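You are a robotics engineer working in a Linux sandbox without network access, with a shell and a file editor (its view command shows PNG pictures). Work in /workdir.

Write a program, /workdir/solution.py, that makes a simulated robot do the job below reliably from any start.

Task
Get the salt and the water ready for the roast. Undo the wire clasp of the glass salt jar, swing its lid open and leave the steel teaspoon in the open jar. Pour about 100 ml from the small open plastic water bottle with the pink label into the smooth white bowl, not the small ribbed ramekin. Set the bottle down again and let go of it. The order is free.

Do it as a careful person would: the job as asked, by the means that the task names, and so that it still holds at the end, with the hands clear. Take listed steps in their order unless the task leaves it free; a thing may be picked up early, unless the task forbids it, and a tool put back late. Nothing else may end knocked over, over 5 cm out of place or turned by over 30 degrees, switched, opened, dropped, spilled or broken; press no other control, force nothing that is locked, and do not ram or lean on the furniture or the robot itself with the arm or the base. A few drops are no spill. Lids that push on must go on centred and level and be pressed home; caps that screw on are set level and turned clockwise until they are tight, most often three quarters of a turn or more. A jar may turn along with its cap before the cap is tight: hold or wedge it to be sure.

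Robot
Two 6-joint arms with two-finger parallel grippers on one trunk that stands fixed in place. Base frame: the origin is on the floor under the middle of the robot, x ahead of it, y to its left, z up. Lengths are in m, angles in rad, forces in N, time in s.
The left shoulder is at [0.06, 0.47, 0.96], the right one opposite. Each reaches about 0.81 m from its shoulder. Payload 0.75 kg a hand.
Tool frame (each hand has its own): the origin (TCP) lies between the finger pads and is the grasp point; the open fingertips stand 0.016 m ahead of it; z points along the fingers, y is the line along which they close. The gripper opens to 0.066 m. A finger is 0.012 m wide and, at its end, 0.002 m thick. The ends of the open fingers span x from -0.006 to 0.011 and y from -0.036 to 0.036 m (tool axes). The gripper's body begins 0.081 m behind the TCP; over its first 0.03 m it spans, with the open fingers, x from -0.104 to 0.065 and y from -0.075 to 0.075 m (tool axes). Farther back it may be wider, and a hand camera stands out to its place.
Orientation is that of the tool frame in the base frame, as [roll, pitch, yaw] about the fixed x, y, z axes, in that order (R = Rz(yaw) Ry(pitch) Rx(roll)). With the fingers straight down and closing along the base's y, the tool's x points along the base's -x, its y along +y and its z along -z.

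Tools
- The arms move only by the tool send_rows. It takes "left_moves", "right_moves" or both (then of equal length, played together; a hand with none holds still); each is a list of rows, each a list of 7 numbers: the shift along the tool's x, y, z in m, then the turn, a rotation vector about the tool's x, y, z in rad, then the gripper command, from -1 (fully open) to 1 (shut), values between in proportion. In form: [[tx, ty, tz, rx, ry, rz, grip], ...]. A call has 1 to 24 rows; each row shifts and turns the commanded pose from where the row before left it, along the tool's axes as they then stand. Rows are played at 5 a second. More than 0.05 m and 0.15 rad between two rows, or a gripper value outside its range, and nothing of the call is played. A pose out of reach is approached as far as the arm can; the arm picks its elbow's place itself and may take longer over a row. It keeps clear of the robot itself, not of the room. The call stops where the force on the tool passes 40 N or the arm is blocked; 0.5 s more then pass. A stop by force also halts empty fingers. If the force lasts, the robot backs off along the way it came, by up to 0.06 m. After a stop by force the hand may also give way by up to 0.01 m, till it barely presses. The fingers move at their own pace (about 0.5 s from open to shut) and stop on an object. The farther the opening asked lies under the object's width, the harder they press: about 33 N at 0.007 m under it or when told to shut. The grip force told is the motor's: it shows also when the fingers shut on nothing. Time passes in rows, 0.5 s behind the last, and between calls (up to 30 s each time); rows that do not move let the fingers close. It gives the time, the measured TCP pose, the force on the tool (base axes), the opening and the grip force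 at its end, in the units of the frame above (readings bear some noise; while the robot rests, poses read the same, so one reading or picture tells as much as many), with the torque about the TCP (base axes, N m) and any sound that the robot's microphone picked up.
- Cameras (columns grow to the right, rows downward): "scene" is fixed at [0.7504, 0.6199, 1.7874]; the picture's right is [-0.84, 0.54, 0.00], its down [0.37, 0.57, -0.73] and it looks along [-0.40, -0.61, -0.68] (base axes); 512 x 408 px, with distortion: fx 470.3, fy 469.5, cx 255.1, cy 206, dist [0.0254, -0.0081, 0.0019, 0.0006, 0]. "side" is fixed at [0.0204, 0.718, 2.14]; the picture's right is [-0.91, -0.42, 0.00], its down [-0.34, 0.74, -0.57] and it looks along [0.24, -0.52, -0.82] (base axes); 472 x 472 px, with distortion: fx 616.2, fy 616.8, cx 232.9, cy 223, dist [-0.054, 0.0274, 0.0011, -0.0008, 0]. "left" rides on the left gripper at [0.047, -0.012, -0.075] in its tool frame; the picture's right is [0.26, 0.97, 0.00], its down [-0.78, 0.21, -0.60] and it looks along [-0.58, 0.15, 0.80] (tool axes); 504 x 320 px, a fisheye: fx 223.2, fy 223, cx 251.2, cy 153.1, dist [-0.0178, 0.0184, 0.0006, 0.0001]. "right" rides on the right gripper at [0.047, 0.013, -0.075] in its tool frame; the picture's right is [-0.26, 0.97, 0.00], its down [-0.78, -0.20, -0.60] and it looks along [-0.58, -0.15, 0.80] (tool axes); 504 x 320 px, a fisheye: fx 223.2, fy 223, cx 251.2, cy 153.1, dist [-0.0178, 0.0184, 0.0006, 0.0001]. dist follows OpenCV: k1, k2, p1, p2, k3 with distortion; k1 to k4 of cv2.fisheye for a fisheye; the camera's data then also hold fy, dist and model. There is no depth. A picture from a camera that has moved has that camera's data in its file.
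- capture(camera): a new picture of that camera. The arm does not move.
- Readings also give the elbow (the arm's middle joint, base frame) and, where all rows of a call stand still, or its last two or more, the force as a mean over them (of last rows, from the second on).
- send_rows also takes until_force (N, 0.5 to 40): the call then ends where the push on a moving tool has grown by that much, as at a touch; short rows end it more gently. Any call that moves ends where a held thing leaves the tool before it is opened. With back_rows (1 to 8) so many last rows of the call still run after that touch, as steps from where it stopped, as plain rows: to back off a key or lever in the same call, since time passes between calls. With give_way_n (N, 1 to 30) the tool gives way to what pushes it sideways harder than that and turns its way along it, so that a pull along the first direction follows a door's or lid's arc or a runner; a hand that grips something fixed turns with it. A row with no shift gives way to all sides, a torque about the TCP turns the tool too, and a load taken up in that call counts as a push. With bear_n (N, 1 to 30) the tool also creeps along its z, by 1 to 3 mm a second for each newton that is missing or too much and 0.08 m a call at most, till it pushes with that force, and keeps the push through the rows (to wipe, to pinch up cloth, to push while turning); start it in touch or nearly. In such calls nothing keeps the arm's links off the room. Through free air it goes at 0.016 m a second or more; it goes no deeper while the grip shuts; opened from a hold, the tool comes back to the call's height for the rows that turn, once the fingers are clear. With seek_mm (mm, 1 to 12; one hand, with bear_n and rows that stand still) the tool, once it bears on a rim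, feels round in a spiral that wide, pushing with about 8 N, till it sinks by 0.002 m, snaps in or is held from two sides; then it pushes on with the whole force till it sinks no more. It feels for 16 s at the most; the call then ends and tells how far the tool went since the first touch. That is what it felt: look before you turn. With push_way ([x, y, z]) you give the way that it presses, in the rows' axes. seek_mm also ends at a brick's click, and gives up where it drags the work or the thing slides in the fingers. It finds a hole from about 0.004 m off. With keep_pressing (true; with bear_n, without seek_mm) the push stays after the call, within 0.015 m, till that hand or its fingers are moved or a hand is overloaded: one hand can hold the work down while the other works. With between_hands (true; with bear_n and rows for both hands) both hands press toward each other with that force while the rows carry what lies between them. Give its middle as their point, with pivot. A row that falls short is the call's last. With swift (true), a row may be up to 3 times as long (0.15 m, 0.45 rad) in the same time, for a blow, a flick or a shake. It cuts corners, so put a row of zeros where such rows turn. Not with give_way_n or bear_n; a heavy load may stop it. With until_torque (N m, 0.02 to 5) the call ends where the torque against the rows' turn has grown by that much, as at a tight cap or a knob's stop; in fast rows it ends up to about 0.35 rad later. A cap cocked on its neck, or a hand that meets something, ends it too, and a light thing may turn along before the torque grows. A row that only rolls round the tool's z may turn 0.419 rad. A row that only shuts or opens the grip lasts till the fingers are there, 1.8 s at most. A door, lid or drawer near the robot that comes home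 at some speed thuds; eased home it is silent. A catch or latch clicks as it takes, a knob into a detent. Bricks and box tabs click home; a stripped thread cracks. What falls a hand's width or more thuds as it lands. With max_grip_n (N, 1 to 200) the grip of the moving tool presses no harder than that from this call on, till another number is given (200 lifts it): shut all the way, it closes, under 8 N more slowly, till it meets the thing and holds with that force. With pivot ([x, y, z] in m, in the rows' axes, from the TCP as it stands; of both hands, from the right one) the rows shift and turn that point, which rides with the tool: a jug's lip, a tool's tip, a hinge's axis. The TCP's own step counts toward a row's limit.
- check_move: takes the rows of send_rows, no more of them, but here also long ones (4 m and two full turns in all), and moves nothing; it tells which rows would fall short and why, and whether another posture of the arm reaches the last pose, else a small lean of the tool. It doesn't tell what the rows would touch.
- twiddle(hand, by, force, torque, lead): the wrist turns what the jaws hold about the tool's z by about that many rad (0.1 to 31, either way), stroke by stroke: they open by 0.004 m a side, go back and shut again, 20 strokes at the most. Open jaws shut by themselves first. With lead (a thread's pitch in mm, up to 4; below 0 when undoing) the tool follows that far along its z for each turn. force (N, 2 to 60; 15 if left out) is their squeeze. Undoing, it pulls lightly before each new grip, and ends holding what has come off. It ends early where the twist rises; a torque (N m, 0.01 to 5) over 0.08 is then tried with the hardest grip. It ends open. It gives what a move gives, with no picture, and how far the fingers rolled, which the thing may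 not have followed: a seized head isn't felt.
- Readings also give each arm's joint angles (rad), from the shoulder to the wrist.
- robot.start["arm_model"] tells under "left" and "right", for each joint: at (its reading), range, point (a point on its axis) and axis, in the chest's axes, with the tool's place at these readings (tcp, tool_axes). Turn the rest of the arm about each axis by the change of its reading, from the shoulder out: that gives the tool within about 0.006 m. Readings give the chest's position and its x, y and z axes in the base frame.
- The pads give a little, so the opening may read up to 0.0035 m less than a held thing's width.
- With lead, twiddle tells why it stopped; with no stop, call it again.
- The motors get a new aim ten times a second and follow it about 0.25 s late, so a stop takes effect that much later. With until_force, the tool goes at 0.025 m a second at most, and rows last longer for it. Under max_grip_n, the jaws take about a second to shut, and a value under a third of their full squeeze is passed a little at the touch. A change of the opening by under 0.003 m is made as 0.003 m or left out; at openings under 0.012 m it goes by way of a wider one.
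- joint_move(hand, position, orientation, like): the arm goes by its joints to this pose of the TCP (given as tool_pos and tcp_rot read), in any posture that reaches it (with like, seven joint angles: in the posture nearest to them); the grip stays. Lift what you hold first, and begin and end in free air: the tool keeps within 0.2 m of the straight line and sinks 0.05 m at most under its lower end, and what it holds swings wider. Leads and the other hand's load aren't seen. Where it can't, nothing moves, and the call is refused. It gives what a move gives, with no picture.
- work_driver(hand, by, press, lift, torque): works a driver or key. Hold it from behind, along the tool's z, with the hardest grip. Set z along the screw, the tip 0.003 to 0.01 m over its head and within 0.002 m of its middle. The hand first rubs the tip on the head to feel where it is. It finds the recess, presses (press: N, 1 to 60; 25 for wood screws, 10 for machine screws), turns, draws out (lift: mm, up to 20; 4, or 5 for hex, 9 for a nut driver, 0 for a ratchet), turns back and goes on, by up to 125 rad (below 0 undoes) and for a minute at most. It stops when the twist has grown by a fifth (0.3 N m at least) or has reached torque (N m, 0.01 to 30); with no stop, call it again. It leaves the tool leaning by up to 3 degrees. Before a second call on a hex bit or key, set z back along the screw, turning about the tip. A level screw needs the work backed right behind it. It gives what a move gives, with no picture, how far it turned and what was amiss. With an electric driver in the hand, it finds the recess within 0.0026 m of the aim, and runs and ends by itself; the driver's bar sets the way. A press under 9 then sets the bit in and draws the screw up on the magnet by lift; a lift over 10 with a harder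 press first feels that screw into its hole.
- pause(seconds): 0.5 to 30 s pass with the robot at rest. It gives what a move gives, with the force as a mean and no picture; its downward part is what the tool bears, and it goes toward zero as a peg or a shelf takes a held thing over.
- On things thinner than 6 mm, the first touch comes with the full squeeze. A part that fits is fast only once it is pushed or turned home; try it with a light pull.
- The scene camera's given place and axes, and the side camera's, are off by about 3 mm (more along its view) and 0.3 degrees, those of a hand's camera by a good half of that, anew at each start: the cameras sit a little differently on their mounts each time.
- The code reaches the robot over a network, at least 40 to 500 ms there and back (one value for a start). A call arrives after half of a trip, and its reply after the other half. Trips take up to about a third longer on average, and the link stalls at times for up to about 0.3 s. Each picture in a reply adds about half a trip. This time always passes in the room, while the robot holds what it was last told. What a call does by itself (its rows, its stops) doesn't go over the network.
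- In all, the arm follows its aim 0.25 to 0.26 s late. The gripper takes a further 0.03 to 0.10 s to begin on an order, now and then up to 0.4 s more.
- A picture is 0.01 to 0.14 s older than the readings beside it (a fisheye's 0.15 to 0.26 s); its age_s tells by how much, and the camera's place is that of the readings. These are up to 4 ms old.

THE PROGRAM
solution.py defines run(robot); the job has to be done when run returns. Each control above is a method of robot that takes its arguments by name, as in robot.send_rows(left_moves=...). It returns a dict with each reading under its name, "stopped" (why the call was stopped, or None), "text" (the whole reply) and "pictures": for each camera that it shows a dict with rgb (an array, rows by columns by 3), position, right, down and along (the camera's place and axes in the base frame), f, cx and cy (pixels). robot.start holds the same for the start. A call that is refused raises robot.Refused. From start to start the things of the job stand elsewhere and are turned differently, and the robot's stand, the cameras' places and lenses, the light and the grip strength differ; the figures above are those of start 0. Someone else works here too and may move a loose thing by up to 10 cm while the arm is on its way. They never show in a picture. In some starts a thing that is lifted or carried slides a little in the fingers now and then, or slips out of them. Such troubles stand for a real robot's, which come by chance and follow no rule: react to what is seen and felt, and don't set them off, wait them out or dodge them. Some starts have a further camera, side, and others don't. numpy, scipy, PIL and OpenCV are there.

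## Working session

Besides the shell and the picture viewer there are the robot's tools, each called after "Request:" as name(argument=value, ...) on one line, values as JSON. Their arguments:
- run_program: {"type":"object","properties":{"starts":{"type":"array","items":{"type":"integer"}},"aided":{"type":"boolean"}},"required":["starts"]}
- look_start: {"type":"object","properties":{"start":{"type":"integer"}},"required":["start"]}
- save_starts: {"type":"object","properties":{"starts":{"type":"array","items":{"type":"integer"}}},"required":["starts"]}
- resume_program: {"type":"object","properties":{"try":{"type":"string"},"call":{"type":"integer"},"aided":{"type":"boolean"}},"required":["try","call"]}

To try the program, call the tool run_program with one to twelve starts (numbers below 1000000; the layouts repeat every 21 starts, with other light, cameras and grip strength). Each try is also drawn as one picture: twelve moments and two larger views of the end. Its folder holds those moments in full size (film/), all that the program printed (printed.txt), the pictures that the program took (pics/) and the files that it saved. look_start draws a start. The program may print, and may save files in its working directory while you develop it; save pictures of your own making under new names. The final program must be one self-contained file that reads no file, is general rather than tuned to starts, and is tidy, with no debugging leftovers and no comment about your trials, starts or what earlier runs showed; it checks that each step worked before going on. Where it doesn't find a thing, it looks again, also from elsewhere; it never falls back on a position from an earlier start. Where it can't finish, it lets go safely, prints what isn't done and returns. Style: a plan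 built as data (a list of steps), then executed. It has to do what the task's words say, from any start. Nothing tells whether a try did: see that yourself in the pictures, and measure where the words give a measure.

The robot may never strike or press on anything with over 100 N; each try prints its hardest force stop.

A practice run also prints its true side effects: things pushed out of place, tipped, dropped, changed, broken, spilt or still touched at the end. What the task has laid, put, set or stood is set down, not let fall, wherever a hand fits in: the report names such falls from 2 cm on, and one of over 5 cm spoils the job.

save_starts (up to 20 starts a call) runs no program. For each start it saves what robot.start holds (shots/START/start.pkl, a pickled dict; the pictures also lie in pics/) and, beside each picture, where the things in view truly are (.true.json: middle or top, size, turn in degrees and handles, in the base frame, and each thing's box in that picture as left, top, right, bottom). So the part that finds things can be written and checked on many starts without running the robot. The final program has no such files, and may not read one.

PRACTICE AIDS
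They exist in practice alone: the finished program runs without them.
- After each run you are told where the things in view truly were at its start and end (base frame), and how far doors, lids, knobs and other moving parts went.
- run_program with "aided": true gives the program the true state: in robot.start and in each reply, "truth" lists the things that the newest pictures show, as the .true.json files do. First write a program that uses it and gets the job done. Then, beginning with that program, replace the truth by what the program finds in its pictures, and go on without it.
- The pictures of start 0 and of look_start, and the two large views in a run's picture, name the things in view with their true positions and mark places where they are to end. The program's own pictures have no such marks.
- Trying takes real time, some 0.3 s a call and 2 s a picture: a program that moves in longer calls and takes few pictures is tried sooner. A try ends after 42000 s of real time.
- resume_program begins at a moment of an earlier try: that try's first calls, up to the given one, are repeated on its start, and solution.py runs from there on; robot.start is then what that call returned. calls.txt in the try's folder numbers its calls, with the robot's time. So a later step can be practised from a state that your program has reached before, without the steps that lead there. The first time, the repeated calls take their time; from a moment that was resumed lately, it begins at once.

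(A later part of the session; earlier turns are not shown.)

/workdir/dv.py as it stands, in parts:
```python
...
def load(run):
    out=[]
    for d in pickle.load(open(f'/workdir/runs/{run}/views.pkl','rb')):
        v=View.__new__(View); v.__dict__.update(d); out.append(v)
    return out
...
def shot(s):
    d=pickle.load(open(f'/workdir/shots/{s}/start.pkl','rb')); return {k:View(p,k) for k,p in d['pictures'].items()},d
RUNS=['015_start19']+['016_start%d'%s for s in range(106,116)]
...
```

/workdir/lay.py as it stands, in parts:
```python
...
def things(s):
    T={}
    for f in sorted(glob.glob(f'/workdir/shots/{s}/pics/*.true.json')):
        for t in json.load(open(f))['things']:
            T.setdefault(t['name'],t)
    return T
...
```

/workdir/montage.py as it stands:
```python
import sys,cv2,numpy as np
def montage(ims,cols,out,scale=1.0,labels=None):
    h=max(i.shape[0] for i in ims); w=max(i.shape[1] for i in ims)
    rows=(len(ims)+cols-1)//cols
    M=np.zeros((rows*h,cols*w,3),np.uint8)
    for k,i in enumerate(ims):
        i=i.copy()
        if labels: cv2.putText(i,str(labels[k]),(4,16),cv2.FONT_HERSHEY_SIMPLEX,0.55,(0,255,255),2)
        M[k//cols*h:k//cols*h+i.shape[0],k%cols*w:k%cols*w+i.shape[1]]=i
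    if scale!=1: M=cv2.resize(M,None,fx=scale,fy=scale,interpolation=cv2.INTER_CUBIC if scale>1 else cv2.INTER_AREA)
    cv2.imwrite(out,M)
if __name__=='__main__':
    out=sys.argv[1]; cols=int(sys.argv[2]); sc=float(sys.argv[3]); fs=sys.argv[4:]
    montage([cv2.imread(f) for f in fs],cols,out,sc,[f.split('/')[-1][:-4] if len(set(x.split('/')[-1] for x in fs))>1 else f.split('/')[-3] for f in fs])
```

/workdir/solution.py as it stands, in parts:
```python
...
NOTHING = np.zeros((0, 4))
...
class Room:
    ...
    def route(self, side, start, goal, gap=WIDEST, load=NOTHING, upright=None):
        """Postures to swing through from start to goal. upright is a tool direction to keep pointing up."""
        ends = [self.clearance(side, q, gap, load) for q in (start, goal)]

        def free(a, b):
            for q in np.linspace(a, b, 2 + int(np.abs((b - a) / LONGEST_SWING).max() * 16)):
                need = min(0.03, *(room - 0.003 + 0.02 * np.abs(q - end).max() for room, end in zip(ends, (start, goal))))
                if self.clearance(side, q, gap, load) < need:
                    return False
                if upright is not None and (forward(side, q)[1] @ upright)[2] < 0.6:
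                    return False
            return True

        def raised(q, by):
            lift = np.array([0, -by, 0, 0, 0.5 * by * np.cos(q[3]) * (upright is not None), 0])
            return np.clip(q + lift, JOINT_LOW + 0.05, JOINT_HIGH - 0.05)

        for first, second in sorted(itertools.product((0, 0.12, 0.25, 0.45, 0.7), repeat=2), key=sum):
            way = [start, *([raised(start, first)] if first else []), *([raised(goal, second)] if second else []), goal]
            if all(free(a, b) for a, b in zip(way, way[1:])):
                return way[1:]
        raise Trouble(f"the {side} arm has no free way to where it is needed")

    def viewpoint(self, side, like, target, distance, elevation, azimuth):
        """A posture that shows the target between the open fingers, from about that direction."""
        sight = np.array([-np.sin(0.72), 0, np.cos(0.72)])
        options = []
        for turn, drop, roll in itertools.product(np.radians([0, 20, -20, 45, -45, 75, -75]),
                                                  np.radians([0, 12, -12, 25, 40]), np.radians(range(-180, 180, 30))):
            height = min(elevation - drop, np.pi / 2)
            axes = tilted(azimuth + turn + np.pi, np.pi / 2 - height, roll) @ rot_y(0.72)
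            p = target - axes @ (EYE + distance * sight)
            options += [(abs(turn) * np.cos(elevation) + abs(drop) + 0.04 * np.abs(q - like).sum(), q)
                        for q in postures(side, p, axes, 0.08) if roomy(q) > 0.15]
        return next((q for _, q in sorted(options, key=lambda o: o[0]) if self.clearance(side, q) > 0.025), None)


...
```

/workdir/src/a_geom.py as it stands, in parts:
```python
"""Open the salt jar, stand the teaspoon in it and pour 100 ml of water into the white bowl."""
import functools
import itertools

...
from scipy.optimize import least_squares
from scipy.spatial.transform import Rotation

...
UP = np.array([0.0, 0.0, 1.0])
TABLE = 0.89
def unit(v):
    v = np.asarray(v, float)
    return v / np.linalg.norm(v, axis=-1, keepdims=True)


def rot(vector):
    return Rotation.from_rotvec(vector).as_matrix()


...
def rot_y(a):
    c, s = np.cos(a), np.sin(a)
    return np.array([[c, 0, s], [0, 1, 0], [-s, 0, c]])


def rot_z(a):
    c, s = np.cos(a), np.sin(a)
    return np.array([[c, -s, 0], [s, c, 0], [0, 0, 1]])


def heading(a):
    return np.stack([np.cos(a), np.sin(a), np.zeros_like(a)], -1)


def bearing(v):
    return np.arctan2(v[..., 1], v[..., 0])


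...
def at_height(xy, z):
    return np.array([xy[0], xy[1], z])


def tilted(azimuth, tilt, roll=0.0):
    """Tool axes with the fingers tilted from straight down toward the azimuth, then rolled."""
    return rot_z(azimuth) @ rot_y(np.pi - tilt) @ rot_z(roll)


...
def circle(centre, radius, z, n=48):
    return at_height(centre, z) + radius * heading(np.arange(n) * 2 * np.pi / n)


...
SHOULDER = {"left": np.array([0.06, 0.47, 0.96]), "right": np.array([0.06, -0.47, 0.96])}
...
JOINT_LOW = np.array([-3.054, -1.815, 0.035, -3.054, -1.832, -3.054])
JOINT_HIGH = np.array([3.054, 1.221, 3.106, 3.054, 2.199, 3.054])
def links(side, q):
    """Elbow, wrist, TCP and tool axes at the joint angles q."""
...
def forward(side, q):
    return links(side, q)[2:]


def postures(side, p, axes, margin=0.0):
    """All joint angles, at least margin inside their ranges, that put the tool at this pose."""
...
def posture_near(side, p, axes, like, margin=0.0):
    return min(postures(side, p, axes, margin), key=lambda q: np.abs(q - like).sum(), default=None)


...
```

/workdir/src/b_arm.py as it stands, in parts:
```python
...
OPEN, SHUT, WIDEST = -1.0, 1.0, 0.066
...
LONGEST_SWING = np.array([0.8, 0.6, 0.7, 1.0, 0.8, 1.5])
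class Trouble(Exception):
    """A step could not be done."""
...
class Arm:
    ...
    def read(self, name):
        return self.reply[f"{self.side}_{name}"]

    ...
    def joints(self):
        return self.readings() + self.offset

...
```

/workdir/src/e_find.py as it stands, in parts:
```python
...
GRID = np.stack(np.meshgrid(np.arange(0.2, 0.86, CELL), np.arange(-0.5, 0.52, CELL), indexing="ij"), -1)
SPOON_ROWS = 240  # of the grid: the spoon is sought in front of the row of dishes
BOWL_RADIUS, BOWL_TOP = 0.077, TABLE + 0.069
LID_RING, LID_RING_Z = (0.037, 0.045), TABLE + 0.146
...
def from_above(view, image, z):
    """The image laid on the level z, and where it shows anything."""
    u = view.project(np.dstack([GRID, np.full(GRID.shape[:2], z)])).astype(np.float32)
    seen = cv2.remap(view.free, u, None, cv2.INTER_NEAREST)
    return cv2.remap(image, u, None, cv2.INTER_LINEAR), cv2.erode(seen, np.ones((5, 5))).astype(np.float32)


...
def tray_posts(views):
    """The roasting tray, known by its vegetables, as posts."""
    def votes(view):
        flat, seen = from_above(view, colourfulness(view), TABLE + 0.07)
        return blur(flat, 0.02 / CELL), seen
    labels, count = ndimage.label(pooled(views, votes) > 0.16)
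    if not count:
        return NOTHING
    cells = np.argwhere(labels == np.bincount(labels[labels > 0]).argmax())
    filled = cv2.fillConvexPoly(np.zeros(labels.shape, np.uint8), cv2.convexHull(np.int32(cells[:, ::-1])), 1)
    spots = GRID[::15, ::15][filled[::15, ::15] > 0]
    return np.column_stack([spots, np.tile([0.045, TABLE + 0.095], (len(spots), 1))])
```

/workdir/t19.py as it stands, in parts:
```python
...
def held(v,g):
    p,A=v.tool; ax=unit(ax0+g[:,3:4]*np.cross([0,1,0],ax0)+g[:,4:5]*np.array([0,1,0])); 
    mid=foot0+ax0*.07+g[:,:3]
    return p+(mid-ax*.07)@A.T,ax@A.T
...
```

```bash
cd /workdir
sed -i 's/BOWL_RADIUS, BOWL_TOP = 0.077,/BOWL_RADIUS, BOWL_TOP = 0.078,/' src/e_find.py
cat > src/d_room.py <<'E'
# ---------------------------------------------------------------- keeping clear of things

# Balls (x, y, z, radius) in tool axes that cover the hand, and spots on one finger from its pad outward.
HAND_BALLS = np.array([[-0.082, 0, -0.105, 0.03], [-0.045, 0, -0.118, 0.022], [0.047, 0, -0.082, 0.024],
                       [0.012, 0.058, -0.085, 0.026], [0.012, -0.058, -0.085, 0.026],
                       [0.012, 0.025, -0.09, 0.03], [0.012, -0.025, -0.09, 0.03],
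                       [0, 0, -0.12, 0.034], [0, 0, -0.16, 0.034], [0, 0, -0.2, 0.042]])
FINGER_BALLS = np.array([[x, y, 0.016 - d, 0] for d in (0, 0.008, 0.018, 0.03, 0.045, 0.065)
                         for x, y in ((-0.001 - 0.36 * d, 0), (0.0095 + 0.19 * d, 0),
                                      (-0.001 - 0.15 * d, 0.002 + 0.36 * d), (0.0095 + 0.19 * d, 0.002 + 0.36 * d))])
FINGERTIP = np.array([0.004, 0.0, 0.016])
EYE, SIGHT = np.array([0.0474, 0.0, -0.0757]), 0.72  # the camera, and its angle to the fingers
NO_BALLS, NO_POSTS = np.zeros((0, 4)), np.zeros((0, 5))
BACK_ROW = 0.79  # tall things stand beyond this x
PARKED = np.array([0.0, -0.75, 1.75, 0.0, 1.75, 0.0])


def posts(spots, radius, top, bottom=0.0):
    spots = np.atleast_2d(spots)
    return np.column_stack(np.broadcast_arrays(spots[:, 0], spots[:, 1], radius, top, bottom))


def placed(balls, p, axes):
    """Balls given in tool axes, at one or many tool poses."""
    centres = p[..., None, :] + balls[:, :3] @ np.swapaxes(axes, -1, -2)
    return np.concatenate([centres, np.broadcast_to(balls[:, 3:], (*centres.shape[:-1], 1))], -1)


def finger_balls(gap):
    one = FINGER_BALLS + [0, gap / 2, 0, 0]
    return np.vstack([one, one * [1, -1, 1, 1]])


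def apart(balls, things):
    """The least room between any of the balls and any of the posts."""
    b = balls[..., None, :]
    aside = np.hypot(b[..., 0] - things[:, 0], b[..., 1] - things[:, 1]) - things[:, 2]
    above = np.maximum(b[..., 2] - things[:, 3], things[:, 4] - b[..., 2])
    room = np.hypot(np.maximum(aside, 0), np.maximum(above, 0)) + np.minimum(np.maximum(aside, above), 0)
    return (room - b[..., 3]).min((-1, -2), initial=1.0)


def strain(path):
    """How awkward a way of the arm is: near a straight wrist or elbow, or near the ends of its joints."""
    q = np.array(path)
    wrist, elbow = np.abs(q[:, 4]).min(), q[:, 2].min()
    ends = np.minimum(q - JOINT_LOW, JOINT_HIGH - q)[:, [0, 1, 3, 4, 5]].min()
    if wrist < 0.2 or elbow < 0.42 or q[:, 2].max() > 2.75 or ends < 0.06 or np.ptp(np.sign(q[:, 4])):
        return np.inf
    return 2 * max(0.4 - wrist, 0) + max(0.8 - elbow, 0) + 2 * max(0.2 - ends, 0)


class Room:
    """What stands on the counter, each thing as upright posts (x, y, radius, top, bottom)."""

    def __init__(self):
        self.things = {"counter": posts((0, 0), 9.0, TABLE), "back row": posts((BACK_ROW + 50, 0), 50.0, 2.0)}

    def clearance(self, side, path, gap=WIDEST, load=NO_BALLS, touch=None):
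        """The arm's least room at each posture. touch tells how much nearer fingers and load may come to things."""
        elbow, wrist, p, axes = map(np.array, zip(*(links(side, q) for q in path)))
        forearm = np.insert(np.linspace(elbow, wrist, 7, axis=1)[:, :-1], 3, 0.036, -1)
        body = np.concatenate([forearm, placed(HAND_BALLS, p, axes)], 1)
        ends = placed(np.vstack([finger_balls(gap), load]), p, axes)
        other = posts(SHOULDER[side] * [1, -1, 1] + [0.08, 0, 0], 0.17, 2.0)
        room = apart(body, np.vstack([other, *self.things.values()]))
        for name, thing in self.things.items():
            close = thing[apart(np.insert(p, 3, 0.0, -1)[None], thing[:, None].T.T[:, 0]) < 0.25] if False else thing
            room = np.minimum(room, apart(ends, close) + (touch or {}).get(name, 0))
        return room

    def judge(self, side, poses, **hand):
        """The cost of the best way of the arm through these poses, and its postures there."""
        best = np.inf, None
        if not postures(side, *poses[-1]):
            return best
        for q in postures(side, *poses[0]):
            path = [q]
            for pose in poses[1:]:
                q = posture_near(side, *pose, path[-1])
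                if q is None or np.abs(q - path[-1]).max() > 1.2:
                    break
                path.append(q)
            else:
                cost = strain(path)
                if cost < best[0]:
                    room = self.clearance(side, path, **hand).min()
                    cost += 50 * max(0.025 - room, 0) if room > 0.008 else np.inf
                    best = min(best, (cost, path), key=lambda way: way[0])
        return best

    def route(self, side, start, goal, upright=None, **hand):
        """Postures to swing through from start to goal. upright is a tool direction to keep pointing up."""
        ends = np.array([start, goal])
        at_ends = self.clearance(side, ends, **hand)

        def free(a, b):
            path = np.linspace(a, b, 3 + int(np.abs((b - a) / LONGEST_SWING).max() * 16))
            eased = at_ends - 0.003 + 0.03 * np.abs(path[:, None] - ends).max(-1)
            if upright is not None and min((forward(side, q)[1] @ upright)[2] for q in path) < 0.75:
                return False
            return (self.clearance(side, path, **hand) >= np.minimum(eased.min(1), 0.03)).all()

        stops = [start, goal, PARKED]
        for end in ends:
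            p, axes = forward(side, end)
            home = unit((SHOULDER[side] - p) * [1, 1, 0])
            for up, back in itertools.product((0.05, 0.12, 0.22), (0.0, 0.08, 0.18)):
                stops += postures(side, p + up * UP + back * home, axes, 0.05)
            stops += [np.maximum(end - [0, by, 0, 0, 0, 0], JOINT_LOW + 0.05) for by in (0.15, 0.45)]
        stops = np.array(stops)
        lengths = np.abs((stops[:, None] - stops) / LONGEST_SWING).max(-1) + 0.2
        checked = set()
        while True:
            total, before = dijkstra(lengths, indices=1, return_predecessors=True)
            if np.isinf(total[0]):
                raise Trouble(f"the {side} arm has no free way to where it is needed")
            way = [0]
            while way[-1] != 1:
                way.append(before[way[-1]])
            for a, b in zip(way, way[1:]):
                if (a, b) not in checked and not free(stops[a], stops[b]):
                    lengths[a, b] = lengths[b, a] = 0
                    break
                checked.add((a, b))
            else:
                return stops[way[1:]]

    def viewpoint(self, side, like, target, distance, elevation, azimuth):
        """A posture that shows the target between the open fingers, from about that direction."""
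        options = []
        for turn, drop, roll in itertools.product(np.radians([0, 20, -20, 45, -45, 75, -75]),
                                                  np.radians([0, 12, -12, 25, 40]), np.radians(range(-180, 180, 30))):
            gaze = tilted(azimuth + turn + np.pi, np.pi / 2 - min(elevation - drop, np.pi / 2), roll)
            axes = gaze @ rot_y(SIGHT)
            options += [(abs(turn) * np.cos(elevation) + abs(drop) + 0.04 * np.abs(q - like).sum(), q)
                        for q in postures(side, target - distance * gaze[:, 2] - axes @ EYE, axes, 0.08)
                        if abs(q[4]) > 0.15 and q[2] > 0.35]
        return next((q for _, q in sorted(options, key=lambda o: o[0]) if self.clearance(side, [q])[0] > 0.025), None)


E
python3 - <<'E'
s=open('/workdir/src/d_room.py').read()
s=s.replace('''            close = thing[apart(np.insert(p, 3, 0.0, -1)[None], thing[:, None].T.T[:, 0]) < 0.25] if False else thing
            room = np.minimum(room, apart(ends, close) + (touch or {}).get(name, 0))
''','''            room = np.minimum(room, apart(ends, thing) + (touch or {}).get(name, 0))
''')
open('/workdir/src/d_room.py','w').write(s)
s=open('/workdir/src/a_geom.py').read()
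s=s.replace("from scipy.spatial","from scipy.sparse.csgraph import dijkstra\nfrom scipy.spatial").replace("import functools\n","import collections\nimport functools\n")
open('/workdir/src/a_geom.py','w').write(s)
s=open('/workdir/src/e_find.py').read()
s=s.replace("return NOTHING","return NO_POSTS").replace('''    spots = GRID[::15, ::15][filled[::15, ::15] > 0]
    return np.column_stack([spots, np.tile([0.045, TABLE + 0.095], (len(spots), 1))])''','''    return posts(GRID[::15, ::15][filled[::15, ::15] > 0], 0.045, TABLE + 0.095)''')
open('/workdir/src/e_find.py','w').write(s)
E
cat > src/g_plan.py <<'E'


# ---------------------------------------------------------------- choosing how to do each move

Plan = collections.namedtuple("Plan", "cost path how")
NO_PLAN = Plan(np.inf, None, None)
ANY = 1.0  # as an allowance in touch: the fingers are meant to meet this thing


def cheapest(options, judge):
    """The best plan. Options are (cost, how), and judge(how) adds the cost of the arm's way."""
    best = NO_PLAN
    for cost, how in sorted(options, key=lambda option: option[0]):
        if cost >= best.cost - 0.05:
            break
        more, path = judge(how)
        if cost + more < best.cost:
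            best = Plan(cost + more, path, how)
    return best


def degrees(*values):
    return np.radians(values)


class Jar:
    """The jar's place and the bearing of its clasp. Its own axes have x toward the clasp."""

    def __init__(self, place, yaw):
        self.place, self.yaw, self.axes = place, yaw, rot_z(yaw)

    def point(self, local):
        return self.place + np.asarray(local) @ self.axes.T

    def tool(self, tip, axes, spot=FINGERTIP):
        """The pose that puts a spot of the tool at tip, with tip and axes given in the jar's axes."""
        return self.point(tip - axes @ spot), self.axes @ axes

    def furnish(self, room, clasp, lid):
        """Enter the jar in the room, with its clasp and its lid swung out by these angles."""
        loop = self.point(CLASP_PIVOT + np.outer([0.3, 0.65, 1], rot_y(clasp) @ (CLASP_TOP - CLASP_PIVOT)))
        plate = np.vstack([circle((0, 0), 0.037, -0.006, 12), [[0, 0, -0.006], [0.049, 0, -0.006]]])
        plate = self.point(LID_HINGE + (plate - LID_HINGE) @ rot_y(-lid).T)
        room.things["jar"] = posts(self.place, JAR_RADIUS - 0.001, self.place[2] + (MOUTH[2] if lid else 0))
        room.things["clasp"] = posts(loop, CLASP_HALF_WIDTH, loop[:, 2] + 0.003, loop[:, 2] - 0.01)
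        room.things["lid"] = posts(plate, 0.011, plate[:, 2] + 0.008, plate[:, 2] - 0.012)


MOUTH = np.array([0.0, 0.0, -0.018])
CLASP_DOWN, LID_OPEN = np.radians(125), np.radians(125)
SPREAD_GAPS = (0.014, 0.024, 0.034)


def spread_poses(jar, lean, slant, roll, end):
    """Ways of the shut fingertips: in between lid and clasp, outward as they open, and round the pivot."""
    axes = rot_y(-lean) @ rot([slant, 0, 0]) @ tilted(0, 0, roll)
    side, outward = np.sin(slant), rot_y(-lean)[:, 0]
    seat = np.array([0.0515 + 0.004 * max(np.sin(lean), 0), 0.003 * side, -0.004 + 0.005 * abs(side)])
    entry = seat - axes[:, 2] * 0.012 * np.cos(slant) ** 2 + [-0.002, 0, 0.008 * abs(side)]
    wedge = [entry + 0.035 * UP, entry + 0.012 * UP, entry, seat]
    spread = [seat + outward * (gap / 2 - 0.002) for gap in SPREAD_GAPS]
    arc = [CLASP_PIVOT + rot_y(a) @ [0, 0.005 * side, 0.039] for a in np.linspace(0.45, end, 6)]
    sweep = [*arc, arc[-1] + [0.012, 0, 0.012], arc[-1] + [0.012, 0, 0.045]]
    return [[jar.tool(tip, axes) for tip in way] for way in (wedge, spread, sweep)]


def plan_spread(room, side, jar):
    def judge(how):
        wedge, spread, sweep = spread_poses(jar, *how)
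        return room.judge(side, [wedge[0], wedge[-1], *sweep], gap=0.0, touch={"jar": 0.013, "clasp": ANY, "lid": ANY})

    return cheapest([((lean / 0.4) ** 2 + 0.5 * slant**2 + 1.5 * (2.2 - end), (lean, slant, roll, end))
                     for lean in degrees(-20, -10, 0, 10, 20, 30, 40) for slant in degrees(*range(-80, 81, 10))
                     for roll in degrees(-90, 90) for end in degrees(125, 110, 95)], judge)


HOOK_GAP, NOSE_UNDERSIDE = 0.035, -0.0115


def hook_poses(jar, turn, tilt, roll, share):
    """Ways of the open fingers: the lower one in under the lid's nose, round the hinge, and off.

    The hand comes from turn aside of the front, and turns by this share of the lid's angle.
    """
    axes = tilted(np.pi + turn, tilt, roll)
    pad = FINGERTIP + [0, -np.sign(axes[2, 1]) * HOOK_GAP / 2, 0]
    side = np.sin(turn)
    tip = np.array([0.052 + 0.005 * abs(side), -0.009 * side, NOSE_UNDERSIDE - (0.007 + 0.009 * abs(side)) / np.tan(tilt)])
    under = tip - 0.005 * UP
    enter = [jar.tool(under - axes[:, 2] * back, axes, pad) for back in (0.04, 0.018, 0.0)]
    end = np.radians(105 + 15 * share)
    lift = [jar.tool(LID_HINGE + rot_y(-a) @ (tip - LID_HINGE), rot_y(-a * share) @ axes, pad)
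            for a in np.linspace(0, end, 9)]
    p, last = lift[-1]
    off = jar.axes @ rot_y(-LID_OPEN)[:, 0] * 0.012 * share
    return enter, lift, [(p + off - last[:, 2] * back, last) for back in (0.005, 0.04)]


def plan_hook(room, side, jar):
    def judge(how):
        enter, lift, leave = hook_poses(jar, *how)
        return room.judge(side, [enter[0], enter[-1], *lift[1:], leave[-1]], gap=HOOK_GAP,
                          touch={"jar": 0.014, "clasp": ANY, "lid": ANY})

    return cheapest([(((tilt - 1.3) / 0.35) ** 2 + 1.5 * (1 - share) + 0.5 * abs(abs(turn) - 1.2) + 3 * max(abs(turn) - 1.45, 0),
                      (turn, tilt, roll, share))
                     for turn in degrees(*range(-100, 101, 10)) for tilt in degrees(55, 65, 75, 85)
                     for roll in degrees(-90, 90) for share in (1, 0.75, 0.5, 0.25, 0)], judge)


GRIP_HEIGHT, GRIP_TILTS = 0.07, degrees(58, 66, 74, 82)
STEEPEST_POUR = np.radians(98)
Held = collections.namedtuple("Held", "foot axis")  # the bottle in tool axes


def bottle_posts(foot):
    return np.vstack([posts(foot, LABEL_RADIUS, TABLE + 0.125), posts(foot, 0.018, TABLE + MOUTH_Z)])


def bottle_balls(held):
    heights, radii = np.array([0.018, 0.045, 0.075, 0.105, 0.135, 0.155]), [0.032, 0.031, 0.031, 0.03, 0.02, 0.015]
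    return np.column_stack([held.foot + np.outer(heights, held.axis), radii])


def held_at(tilt):
    up = tilted(0, tilt)[2]
    return Held(np.array([0.004, 0, 0.002]) - GRIP_HEIGHT * up, up)


def holding(held, foot, axes):
    """The tool's pose that puts the held bottle at foot with these axes: z up the bottle, x away from the hand."""
    ahead = unit([0, 0, 1] - held.axis * held.axis[2])
    tool = axes @ np.array([ahead, np.cross(held.axis, ahead), held.axis])
    return foot - tool @ held.foot, tool


def bottle_poses(held, foot, azimuth):
    """The hand before the standing bottle, round it, and with the bottle raised."""
    p, axes = holding(held, foot, rot_z(azimuth))
    return [(p - 0.065 * axes[:, 2], axes), (p, axes), (p + 0.05 * UP, axes)]


def plan_bottle(room, side, foot, held):
    """How to take the bottle from this place, or to set it down there."""
    straight = bearing(foot - SHOULDER[side])
    return cheapest([(0.3 * abs(turn), straight + turn) for turn in degrees(*range(-120, 121, 10))],
                    lambda azimuth: room.judge(side, bottle_poses(held, foot, azimuth), touch={"bottle": ANY}))


def pour_pose(held, bowl, how, tilt):
    """The bottle tilted toward the bowl, its mouth short of the middle and its side just over the rim."""
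    azimuth, spin, short, lift = how
    axes = rot_z(azimuth) @ rot_y(tilt) @ rot_z(spin)
    middle = bowl - heading(azimuth) * (MOUTH_Z - GRIP_HEIGHT + short) + (0.044 + lift + 0.045 * np.cos(tilt) ** 2) * UP
    return holding(held, middle - GRIP_HEIGHT * axes[:, 2], axes)


def plan_pour(room, side, bowl, held):
    def judge(how):
        poses = [pour_pose(held, bowl, how, tilt) for tilt in np.linspace(0, STEEPEST_POUR, 7)]
        return room.judge(side, poses, gap=0.056, load=bottle_balls(held), touch={"bowl": 0.014, "bottle": ANY})

    return cheapest([(0.6 * (np.pi / 2 - abs(spin)) + 40 * (short - 0.015) + 40 * lift, (azimuth, spin, short, lift))
                     for azimuth in degrees(*range(0, 360, 10)) for spin in degrees(-90, -70, -50, 50, 70, 90)
                     for short in (0.015, 0.03) for lift in (0, 0.015, 0.035)], judge)


SPOON_GRIP, SPOON_GAP = np.array([-0.03, 0, 0.008]), 0.026
SALT = -0.076  # the salt's level, from the jar's place


def pinch_poses(spoon, pitch, cant, roll):
    """The hand over the spoon's handle and round it, with the fingertips just off the counter."""
    axes = rot_z(spoon[3]) @ rot([cant, 0, 0]) @ tilted(0, pitch, roll)
    tip = spoon[:3] + rot_z(spoon[3]) @ SPOON_GRIP + axes[:, 2] * 0.005
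    p = tip - axes @ FINGERTIP
    p = p + axes[:, 2] / axes[2, 2] * (spoon[2] + 0.001 - placed(finger_balls(0.008), p, axes)[:, 2].min())
    return [(p - 0.03 * axes[:, 2] + 0.015 * UP, axes), (p, axes), (p + 0.06 * UP, axes)]


def spoon_in_hand(spoon, pose):
    """The spoon's tip and its axes (x toward the tip) in tool axes."""
    p, axes = pose
    return (spoon[:3] + rot_z(spoon[3]) @ SPOON[-1] - p) @ axes, axes.T @ rot_z(spoon[3])


def spoon_balls(grip):
    tip, axes = grip
    return np.column_stack([tip - np.outer([0.012, 0.028, 0.055, 0.085, 0.11, 0.135], axes[:, 0]),
                            [0.012, 0.015, 0.006, 0.006, 0.006, 0.006]])


def stand_poses(grip, jar, azimuth, lean, spin):
    """The spoon over the jar, in its mouth and on the salt, leaning with its tip toward the azimuth."""
    tip, axes = grip
    stood = rot_z(azimuth) @ rot_y(np.pi / 2 - lean) @ rot([spin, 0, 0])
    tool = stood @ axes.T
    end = jar.point([0, 0, SALT]) + heading(azimuth) * 0.032 * np.tan(lean)
    down = stood[:, 0] / -stood[2, 0]
    poses = [(spot - tool @ tip, tool) for spot in (end - 0.06 * down + 0.03 * UP, end - 0.045 * down, end)]
    return [*poses, (poses[-1][0] - 0.04 * tool[:, 2] + 0.005 * UP, tool)]


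def plan_stand(room, side, jar, grip):
    def judge(how):
        poses = stand_poses(grip, jar, *how)
        cost, path = room.judge(side, poses, gap=SPOON_GAP, touch={"jar": 0.004})
        if path and room.clearance(side, path[:3], 0.006, spoon_balls(grip), {"jar": ANY}).min() < 0.006:
            return np.inf, None
        return cost, path

    return cheapest([(2 * abs(lean - 0.55) + 0.1 * abs(spin), (azimuth, lean, spin))
                     for azimuth in degrees(*range(0, 360, 20)) for lean in degrees(12, 22, 32, 40)
                     for spin in degrees(*range(-180, 180, 20))], judge)


def plan_pinch(room, side, spoon, jar):
    """How to take the spoon so that the same arm can stand it in the jar."""
    @functools.cache
    def standing(pitch, roll):
        return plan_stand(room, side, jar, spoon_in_hand(spoon, pinch_poses(spoon, pitch, 0, roll)[1])).cost

    def judge(how):
        cost, path = room.judge(side, pinch_poses(spoon, *how), gap=SPOON_GAP, touch={"counter": ANY, "jar": 0.006})
        return (cost + standing(how[0], how[2]), path) if path else (cost, path)

    return cheapest([(0.8 * (pitch - 0.2) ** 2 + (cant / 0.35) ** 2, (pitch, cant, roll))
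                     for pitch in degrees(*range(-40, 41, 10)) for cant in degrees(0, -10, 10, -20, 20, -30, 30)
                     for roll in (0, np.pi)], judge)
E
cat > t23.py <<'E'
from dv import *
from lay import things
import time
TR=[tray_posts([v for v in load(RUNS[k]) if v.tag in('survey','parked')]) for k in (0,1)]
print([(len(t),t[:,0].min(),t[:,0].max(),t[:,1].max()) for t in TR])
def world(s):
    T=things(s); room=Room(); V,d=shot(s); room.things['tray']=tray_posts([V[k] for k in('scene','side') if k in V])
    jar=Jar(at_height(T['salt jar']['centre'],1.036),np.radians(T['salt jar']['yaw']-90)); foot=at_height(T['water bottle']['centre'],.89); bowl=at_height(T['white bowl']['centre'],BOWL_TOP)
    sp=np.r_[T['teaspoon']['centre'][:2],.89,np.radians(T['teaspoon']['yaw'])]
    jar.furnish(room,0,0); room.things['bottle']=bottle_posts(foot); room.things['bowl']=posts(bowl,BOWL_RADIUS,BOWL_TOP)
    return room,jar,foot,bowl,sp
def f(p,n=4): return '  -  '+' '*(5*n) if p.path is None else '%4.1f '%p.cost+''.join('%5.0f'%np.degrees(x) for x in np.atleast_1d(p.how)[:n])
if __name__=='__main__':
  for s in range(21):
    room,jar,foot,bowl,sp=world(s); t=time.time(); out='%2d'%s
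    for side in('left','right'): out+=' |S%s '%side[0]+f(plan_spread(room,side,jar))
    jar.furnish(room,CLASP_DOWN,0)
    for side in('left','right'): out+=' |H%s '%side[0]+f(plan_hook(room,side,jar))
    print(out,'%.1fs'%(time.time()-t),flush=True)
E
python3 t23.py
```

```text
[(141, np.float64(0.2), np.float64(0.6800000000000004), np.float64(-0.2599999999999998)), (29, np.float64(0.4400000000000002), np.float64(0.6800000000000004), np.float64(-0.4099999999999999))]
 0 |Sl  1.2   -10   50   90  125 |Sr  0.8   -10   10  -90  125 |Hl  2.2   -50   75  -90    0 |Hr  0.6    80   75   90   57 0.9s
 1 |Sl   -                       |Sr  0.8   -10  -10   90  125 |Hl   -                       |Hr  1.5   -60   75  -90   14 0.7s
 2 |Sl  1.8   -10  -70  -90  125 |Sr  1.1     0  -50   90  125 |Hl   -                       |Hr  0.5    80   75  -90   57 0.9s
 3 |Sl  0.9   -10  -30   90  125 |Sr   -                       |Hl  0.9    80   75  -90   57 |Hr   -                       0.9s
 4 |Sl  0.9   -10   30   90  125 |Sr  0.9   -10  -20  -90  125 |Hl  1.8   -70   85   90   14 |Hr  1.9    60   75   90   14 0.9s
 5 |Sl  0.8   -10  -20   90  125 |Sr  3.1    30   60  -90  125 |Hl  0.6    80   75   90   57 |Hr  2.2  -100   65   90   57 1.1s
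 6 |Sl  0.9   -10   30   90  125 |Sr  0.8   -10  -10   90  125 |Hl  1.0   -80   85  -90   57 |Hr  1.0    80   85   90   57 0.8s
 7 |Sl   -                       |Sr  0.9   -10   20   90  125 |Hl   -                       |Hr  0.6   -70   65   90   57 0.8s
 8 |Sl  1.0   -10   30   90  125 |Sr  0.8   -10   10  -90  125 |Hl  0.5   -50   75   90   57 |Hr  2.1   -50   75   90    0 1.1s
 9 |Sl  0.8   -10   20  -90  125 |Sr  0.9   -10  -30  -90  125 |Hl  0.9   -80   85  -90   57 |Hr  1.8    70   85   90   14 0.8s
10 |Sl  0.9   -10  -30  -90  125 |Sr  1.4     0  -60   90  125 |Hl  2.0    50   75   90    0 |Hr  0.8    80   85  -90   57 0.9s
11 |Sl  1.2   -10   50   90  125 |Sr  0.8   -10   10  -90  125 |Hl  2.2   -50   75  -90    0 |Hr  0.8    80   85  -90   57 0.7s
12 |Sl  0.8   -10  -20   90  125 |Sr  1.5     0  -70  -90  125 |Hl  1.9    60   75   90    0 |Hr  0.8    80   85  -90   57 0.8s
13 |Sl  1.6   -10   60   90  125 |Sr  0.8   -10  -10   90  125 |Hl   -                       |Hr  0.5    50   75  -90   57 0.7s
14 |Sl  0.8   -10   20  -90  125 |Sr  0.8   -10  -10   90  125 |Hl  0.5   -80   75   90   57 |Hr  0.8    80   85   90   57 0.7s
15 |Sl  0.8   -10  -20  -90  125 |Sr  1.3     0   60  -90  125 |Hl  0.6    50   75  -90   57 |Hr  1.1   -80   85  -90   57 1.0s
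16 |Sl   -                       |Sr  0.8   -10  -10   90  125 |Hl   -                       |Hr  0.5    50   75  -90   57 0.5s
17 |Sl  1.1     0  -50   90  125 |Sr   -                       |Hl  1.0    70   75  -90   43 |Hr  2.4   -90   65  -90   43 2.2s
18 |Sl  1.4     0  -70  -90  125 |Sr  0.9   -10   30   90  125 |Hl  1.3    80   85   90   57 |Hr  0.4   -70   75  -90   57 0.6s
19 |Sl   -                       |Sr   -                       |Hl   -                       |Hr   -                       0.7s
20 |Sl  1.1     0   50  -90  125 |Sr  0.8   -10  -10   90  125 |Hl  0.7   -70   85  -90   57 |Hr  1.7   -40   75   90   14 1.2s
```

```bash
cd /workdir; python3 - <<'E'
s=open('src/d_room.py').read()
s=s.replace('''            room = np.minimum(room, apart(ends, thing) + (touch or {}).get(name, 0))
''','''            if name not in touch:
                room = np.minimum(room, apart(ends, thing))
            elif touch[name] > ANY:
                room = np.where(apart(ends, thing) < touch[name], -1.0, room)
''').replace('''load=NO_BALLS, touch=None):
        """The arm's least room at each posture. touch tells how much nearer fingers and load may come to things."""''','''load=NO_BALLS, touch=()):
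        """The arm's least room at each posture. touch tells how near fingers and load may come to some things."""''').replace('PARKED =','ANY = -1.0  # for a thing that the fingers are meant to meet\nPARKED =')
open('src/d_room.py','w').write(s)
s=open('src/g_plan.py').read()
s=s.replace('ANY = 1.0  # as an allowance in touch: the fingers are meant to meet this thing\n','')
s=s.replace('''    axes = rot_y(-lean) @ rot([slant, 0, 0]) @ tilted(0, 0, roll)
    side, outward = np.sin(slant), rot_y(-lean)[:, 0]''','''    leaning = rot([slant, 0, 0]) @ rot_y(-lean)
    axes, side, outward = leaning @ tilted(0, 0, roll), np.sin(slant), leaning[:, 0]''')
s=s.replace('"jar": 0.013','"jar": -0.003').replace('"jar": 0.014','"jar": -0.003').replace('"bowl": 0.014','"bowl": 0.008').replace('touch={"jar": 0.004}','touch={"jar": 0.005}').replace('"jar": 0.006','"jar": 0.005')
open('src/g_plan.py','w').write(s)
E
cat > t24.py <<'E'
from t23 import *
ims=[]
for s in (19,3,0,17):
    room,jar,foot,bowl,sp=world(s); V,d=shot(s); v=V['scene']; im=np.dstack([from_above(v,np.ascontiguousarray(v.rgb[...,i]),.96)[0] for i in(2,1,0)])
    for x,y,r,*_ in room.things['tray']: cv2.circle(im,(int((y+.5)/CELL),int((x-.2)/CELL)),int(r/CELL),(255,255,0))
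    ims.append(cv2.resize(im[::-1,::-1],None,fx=.7,fy=.7))
    print(s,f(plan_spread(room,'right',jar)),f(plan_hook(room,'right',jar))); del room.things['tray']; print(s,f(plan_spread(room,'right',jar)),f(plan_hook(room,'right',jar)))
V=load(RUNS[0]); v=[v for v in V if v.tag=='parked'][-1];im=np.dstack([from_above(v,np.ascontiguousarray(v.rgb[...,i]),.96)[0] for i in(2,1,0)])
for x,y,r,*_ in TR[0]: cv2.circle(im,(int((y+.5)/CELL),int((x-.2)/CELL)),int(r/CELL),(255,255,0))
ims.append(cv2.resize(im[::-1,::-1],None,fx=.7,fy=.7))
montage(ims,3,'v/a.png')
E
python3 t24.py
```

```text
[(141, np.float64(0.2), np.float64(0.6800000000000004), np.float64(-0.2599999999999998)), (29, np.float64(0.4400000000000002), np.float64(0.6800000000000004), np.float64(-0.4099999999999999))]
19   -                         -                      
19   -                         -                      
3   -                         -                      
3   -                         -                      
0  0.6   -10   20  -90  125  0.1    80   75   90   57
0  0.6   -10   20  -90  125  0.1    80   75   90   57
17   -                        2.4   -90   65  -90   43
17  1.4     0   80  -90  125  0.5   -80   85  -90   57
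```

View /workdir/v/a.png

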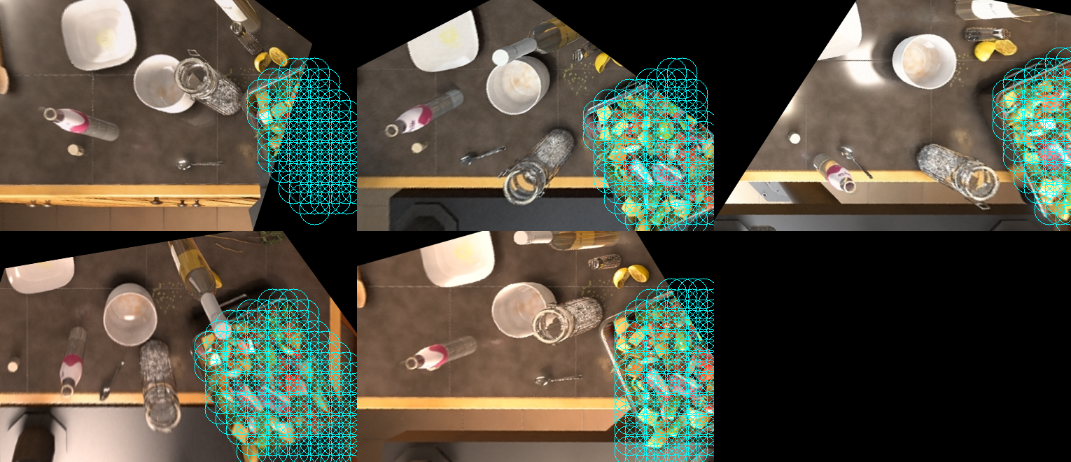

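```bash
cd /workdir; cat > t24.py <<'E'
from t23 import *
room,jar,foot,bowl,sp=world(19); print(jar.place,np.degrees(jar.yaw))
def why(side,poses,**hand):
    d=max(np.linalg.norm(p-.2*A[:,2]-SHOULDER[side]) for p,A in poses); out='d %.3f'%d
    for q in postures(side,*poses[0]):
        path=[q]
        for pose in poses[1:]:
            q=posture_near(side,*pose,path[-1])
            if q is None: break
            path.append(q)
        else:
            P=np.array(path); out+=' | q5 %.2f..%.2f q2 %.2f step %.1f strain %.2f room %.3f'%(P[:,4].min(),P[:,4].max(),P[:,2].min(),np.abs(np.diff(P,axis=0)).max(),strain(path),room.clearance(side,path,**hand).min())
    return out
for lean in(10,20,30,40):
  for slant in(60,80):
    w,s,sw=spread_poses(jar,*degrees(lean,slant,90,95)); print(lean,slant,why('right',[w[0],w[-1]],gap=0,touch={"jar": -0.003, "clasp": ANY, "lid": ANY}),'|||',why('right',sw,gap=0,touch={"jar": -0.003, "clasp": ANY, "lid": ANY})[:70])
for turn in(-90,-100,-110):
  for tilt in(65,75,85):
    e,l,v=hook_poses(jar,*degrees(turn,tilt,90),1); print(turn,tilt,why('right',[e[0],e[-1],*l[1:],v[-1]],gap=HOOK_GAP,touch={"jar": -0.003, "clasp": ANY, "lid": ANY}))
E
python3 t24.py
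```

```text
[(141, np.float64(0.2), np.float64(0.6800000000000004), np.float64(-0.2599999999999998)), (29, np.float64(0.4400000000000002), np.float64(0.6800000000000004), np.float64(-0.4099999999999999))]
[ 0.606 -0.093  1.036] -4.0
10 60 d 0.619 ||| d 0.659
10 80 d 0.590 | q5 1.02..1.04 q2 0.65 step 0.1 strain 0.15 room -1.000 | q5 -1.04..-1.02 q2 0.65 step 0.1 strain 0.15 room -1.000 ||| d 0.635
20 60 d 0.590 | q5 0.85..0.95 q2 0.66 step 0.1 strain 0.14 room 0.004 | q5 -0.95..-0.85 q2 0.66 step 0.1 strain 0.14 room 0.004 ||| d 0.629
20 80 d 0.561 | q5 0.79..0.80 q2 0.97 step 0.2 strain 0.00 room -1.000 | q5 -0.80..-0.79 q2 0.97 step 0.2 strain 0.00 room -1.000 ||| d 0.604 | q5 0.81..0.88 q2 0.34 step 0.2 strain inf room -0.034 | q5 -
30 60 d 0.564 | q5 0.57..0.65 q2 0.94 step 0.2 strain 0.00 room -0.001 | q5 -0.65..-0.57 q2 0.94 step 0.2 strain 0.00 room -0.001 ||| d 0.602 | q5 0.62..0.81 q2 0.41 step 0.2 strain inf room -0.037 | q5 -
30 80 d 0.538 | q5 0.57..0.58 q2 1.15 step 0.2 strain 0.00 room -1.000 | q5 -0.58..-0.57 q2 1.15 step 0.2 strain 0.00 room -1.000 ||| d 0.579 | q5 0.59..0.61 q2 0.79 step 0.2 strain 0.01 room -1.000 | q5 
40 60 d 0.545 | q5 0.30..0.39 q2 1.10 step 0.2 strain 0.20 room -0.007 | q5 -0.39..-0.30 q2 1.10 step 0.2 strain 0.20 room -0.007 ||| d 0.581 | q5 0.34..0.48 q2 0.77 step 0.1 strain 0.15 room -1.000 | q5 
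40 80 d 0.521 | q5 0.35..0.40 q2 1.27 step 0.3 strain 0.10 room -1.000 | q5 -0.40..-0.35 q2 1.27 step 0.3 strain 0.10 room -1.000 ||| d 0.560 | q5 0.38..0.42 q2 0.98 step 0.2 strain 0.04 room -1.000 | q5 
-90 65 d 0.645
-90 75 d 0.632
-90 85 d 0.623
-100 65 d 0.617
-100 75 d 0.601 | q5 0.82..1.26 q2 0.45 step 0.4 strain 0.38 room -1.000 | q5 -1.26..-0.82 q2 0.45 step 5.9 strain inf room -1.000
-100 85 d 0.590 | q5 0.99..1.32 q2 0.66 step 0.3 strain 0.14 room -1.000 | q5 -1.08..1.32 q2 0.66 step 3.1 strain inf room -1.000
-110 65 d 0.591 | q5 0.52..1.43 q2 0.63 step 0.6 strain 0.42 room -1.000 | q5 -1.43..-0.52 q2 0.63 step 5.8 strain inf room -1.000
-110 75 d 0.573 | q5 0.69..1.46 q2 0.86 step 0.5 strain 0.01 room -1.000
-110 85 d 0.560 | q5 0.81..1.50 q2 0.98 step 0.4 strain 0.00 room -1.000 | q5 -1.50..-0.81 q2 0.98 step 0.4 strain 0.11 room -1.000
```

```bash
cd /workdir; python3 - <<'E'
s=open('src/g_plan.py').read()
a=s.index('def spread_poses'); b=s.index('HOOK_GAP, NOSE')
s=s[:a]+'''AT_THE_JAR = {"jar": -0.003, "clasp": ANY, "lid": ANY}


def over_clasp(lean, slant, roll):
    """Tool axes, in the jar's axes, with the hand slanted to one side and leaning in over the lid."""
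    return rot([slant, 0, 0]) @ rot_y(-lean) @ tilted(0, 0, roll)


def spread_poses(jar, lean, slant, roll):
    """Ways of the shut fingertips: in between lid and clasp, outward as they open, and off."""
    axes, side = over_clasp(lean, slant, roll), np.sin(slant)
    outward = axes[:, 1] * np.sign(axes[0, 1])
    seat = np.array([0.0515 + 0.004 * max(np.sin(lean), 0), 0.003 * side, -0.004 + 0.005 * abs(side)])
    entry = seat - axes[:, 2] * 0.012 * np.cos(slant) ** 2 + [-0.002, 0, 0.008 * abs(side)]
    wedge = [entry + 0.035 * UP, entry + 0.012 * UP, entry, seat]
    spread = [seat + outward * (gap / 2 - 0.002) for gap in SPREAD_GAPS]
    return [[jar.tool(tip, axes) for tip in way] for way in (wedge, spread, [spread[-1] + 0.035 * UP])]


def plan_spread(room, side, jar):
    def judge(how):
        wedge, spread, off = spread_poses(jar, *how)
        return room.judge(side, [wedge[0], wedge[-1], spread[-1], *off], gap=0.0, touch={**AT_THE_JAR, "jar": -0.004})

    return cheapest([(((lean - 0.05) / 0.35) ** 2 + 0.7 * slant**2, (lean, slant, roll))
                     for lean in degrees(*range(-21, 42, 7)) for slant in degrees(*range(-80, 81, 10))
                     for roll in degrees(-90, 90)], judge)


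def sweep_poses(jar, begin, lean, slant, roll, end):
    """The way of the shut fingertips round the clasp's pivot, between these angles."""
    axes = over_clasp(lean, slant, roll)
    arc = [CLASP_PIVOT + rot_y(a) @ [0, 0.005 * np.sin(slant), 0.038] for a in np.linspace(begin, end, 6)]
    off = arc[-1] + rot_y(end) @ [-0.012, 0, 0.004]
    return [jar.tool(tip, axes) for tip in (arc[0] + 0.03 * UP, *arc, off, off - 0.03 * axes[:, 2] + 0.015 * UP)]


def plan_sweep(room, side, jar, begin):
    return cheapest([(((lean + 0.15) / 0.8) ** 2 + 0.3 * slant**2 + 2 * (2.36 - end), (begin, lean, slant, roll, end))
                     for lean in degrees(*range(-30, 51, 10)) for slant in degrees(*range(-75, 76, 15))
                     for roll in degrees(0, -90, 90, 180) for end in degrees(135, 120, 105, 90)],
                    lambda how: room.judge(side, sweep_poses(jar, *how), gap=0.0, touch={**AT_THE_JAR, "jar": 0.001}))


'''+s[b:]
s=s.replace("tip = np.array([0.052 + 0.005 * abs(side), -0.009 * side,","tip = np.array([0.052 + 0.005 * abs(side) + 0.02 * max(abs(turn) - 1.5, 0), -0.009 * side,\n                   ")
s=s.replace('''gap=HOOK_GAP,
                          touch={"jar": -0.003, "clasp": ANY, "lid": ANY})''','gap=HOOK_GAP, touch=AT_THE_JAR)').replace("range(-100, 101, 10)","range(-110, 111, 10)")
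open('src/g_plan.py','w').write(s)
s=open('t23.py').read()
s=s.replace("print([(len","#").replace("TR=[","#").replace('''    for side in('left','right'): out+=' |S%s '%side[0]+f(plan_spread(room,side,jar))
    jar.furnish(room,CLASP_DOWN,0)
    for side in('left','right'): out+=' |H%s '%side[0]+f(plan_hook(room,side,jar))
''','''    def best(fn,n=4,k=0):
        P={side:fn(side) for side in('left','right')}; b=min(P,key=lambda s:P[s].cost); o='left' if b=='right' else 'right'
        return ' | %s '%b[0]+f(P[b]._replace(how=P[b].how and P[b].how[k:]),n)+' (%.1f)'%P[o].cost
    out+=best(lambda side:plan_spread(room,side,jar),3)
    out+=best(lambda side:plan_sweep(room,side,jar,.75),4,1)
    jar.furnish(room,CLASP_DOWN,0)
    out+=best(lambda side:plan_hook(room,side,jar))
    jar.furnish(room,CLASP_DOWN,LID_OPEN)
    out+=best(lambda side:plan_pinch(room,side,sp,jar),3)
''')
open('t23.py','w').write(s)
E
python3 t23.py
```

```text
 0 | r  0.0     0    0  -90 (0.6) | r  0.1   -10    0  180  135 (0.2) | r  0.1    80   75   90   57 (1.9) | r  0.0    20    0    0 (0.2) 0.5s
 1 | r  0.0     0   10  -90 (3.9) | r  0.1   -10    0  180  135 (inf) | r  1.2   -60   75  -90   14 (inf) | l   -                  (inf) 1.7s
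 2 | r  0.2     7  -30  -90 (1.3) | l  0.3   -20  -45    0  135 (0.3) | r  0.1    80   75   90   57 (inf) | r  3.6    40  -30  180 (inf) 12.0s
 3 | l  0.2     0  -30  -90 (3.0) | l  0.2   -10  -30  180  135 (inf) | l  0.4    80   75   90   57 (inf) | l  0.1    10    0    0 (inf) 2.8s
 4 | r  0.2     0  -30  -90 (0.4) | r  0.1   -20  -15  180  135 (0.2) | l  1.5   -70   85  -90   14 (1.7) | l  1.0   -10    0    0 (inf) 7.5s
 5 | l  0.1     0  -20  -90 (1.0) | l  0.1   -20    0  180  135 (1.8) | l  0.1    80   75   90   57 (2.3) | l  0.8     0  -10    0 (inf) 4.4s
 6 | r  0.1     0  -10  -90 (0.2) | r  0.1   -10    0  180  135 (0.2) | l  0.5   -80   85  -90   57 (0.9) | l  1.1     0  -10  180 (1.5) 10.5s
 7 | r  0.1     0   20  -90 (2.6) | r  0.2   -20   30  -90  135 (inf) | r  0.6   -70   65   90   57 (inf) | l  0.3    20    0    0 (inf) 7.1s
 8 | l  0.3     7   20   90 (0.3) | r  0.1   -10    0  180  135 (0.2) | l  0.2   -60   75   90   57 (1.7) | l  0.1    20    0    0 (0.9) 0.4s
 9 | l  0.2     0   20   90 (0.3) | l  0.1   -20   15  180  135 (0.1) | l  0.4   -80   85  -90   57 (1.5) | l  0.1    10    0  180 (inf) 0.3s
10 | l  0.6    -7  -30  -90 (0.6) | l  0.1   -20    0  180  135 (0.5) | r  0.4    80   85  -90   57 (1.7) | l  0.1     0    0    0 (2.5) 1.4s
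11 | r  0.0     0    0  -90 (0.6) | r  0.1   -10    0  180  135 (0.2) | r  0.3    80   75   90   57 (1.8) | l  0.7    10   10    0 (1.8) 7.7s
12 | l  0.3     0  -30  -90 (0.8) | l  0.1   -10    0  180  135 (0.6) | r  0.4    80   85  -90   57 (1.6) | l  0.1     0    0    0 (inf) 0.4s
13 | r  0.0     0    0   90 (1.1) | r  0.1   -10    0  180  135 (0.3) | r  0.2    80   75   90   57 (inf) | l  0.2    10    0    0 (inf) 0.3s
14 | l  0.1     0   20  -90 (0.1) | r  0.1   -20    0  180  135 (0.1) | l  0.1   -80   75  -90   57 (0.6) | l  0.1    10    0    0 (inf) 0.2s
15 | l  0.0     0  -10  -90 (0.7) | l  0.2   -10  -30  180  135 (0.5) | l  0.2    50   75  -90   57 (0.8) | l  0.8    20   10    0 (inf) 8.6s
16 | r  0.0     0    0   90 (inf) | r  0.1   -10    0  180  135 (0.7) | r  0.2    50   75  -90   57 (inf) | r  1.8   -10  -20    0 (inf) 7.5s
17 | l  0.2     7  -30  -90 (1.1) | l  0.6   -10  -45  180  135 (inf) | l  0.9    60   65  -90   43 (2.4) | l  0.9     0   10    0 (inf) 15.8s
18 | r  0.1     7   10   90 (0.8) | r  0.2   -10   30  180  135 (0.6) | r  0.0   -70   75  -90   57 (0.8) | l  0.2    10    0  180 (0.7) 0.8s
19 | r  2.6    28   50   90 (inf) | l   -                       (inf) | r  3.5  -110   65   90   43 (inf) | r  0.8    40    0    0 (inf) 10.1s
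20 | r  0.0     0    0  -90 (0.4) | r  0.1   -10    0  180  135 (0.4) | l  0.3   -80   75  -90   57 (1.4) | l  0.9    10  -10  180 (inf) 9.5s
```

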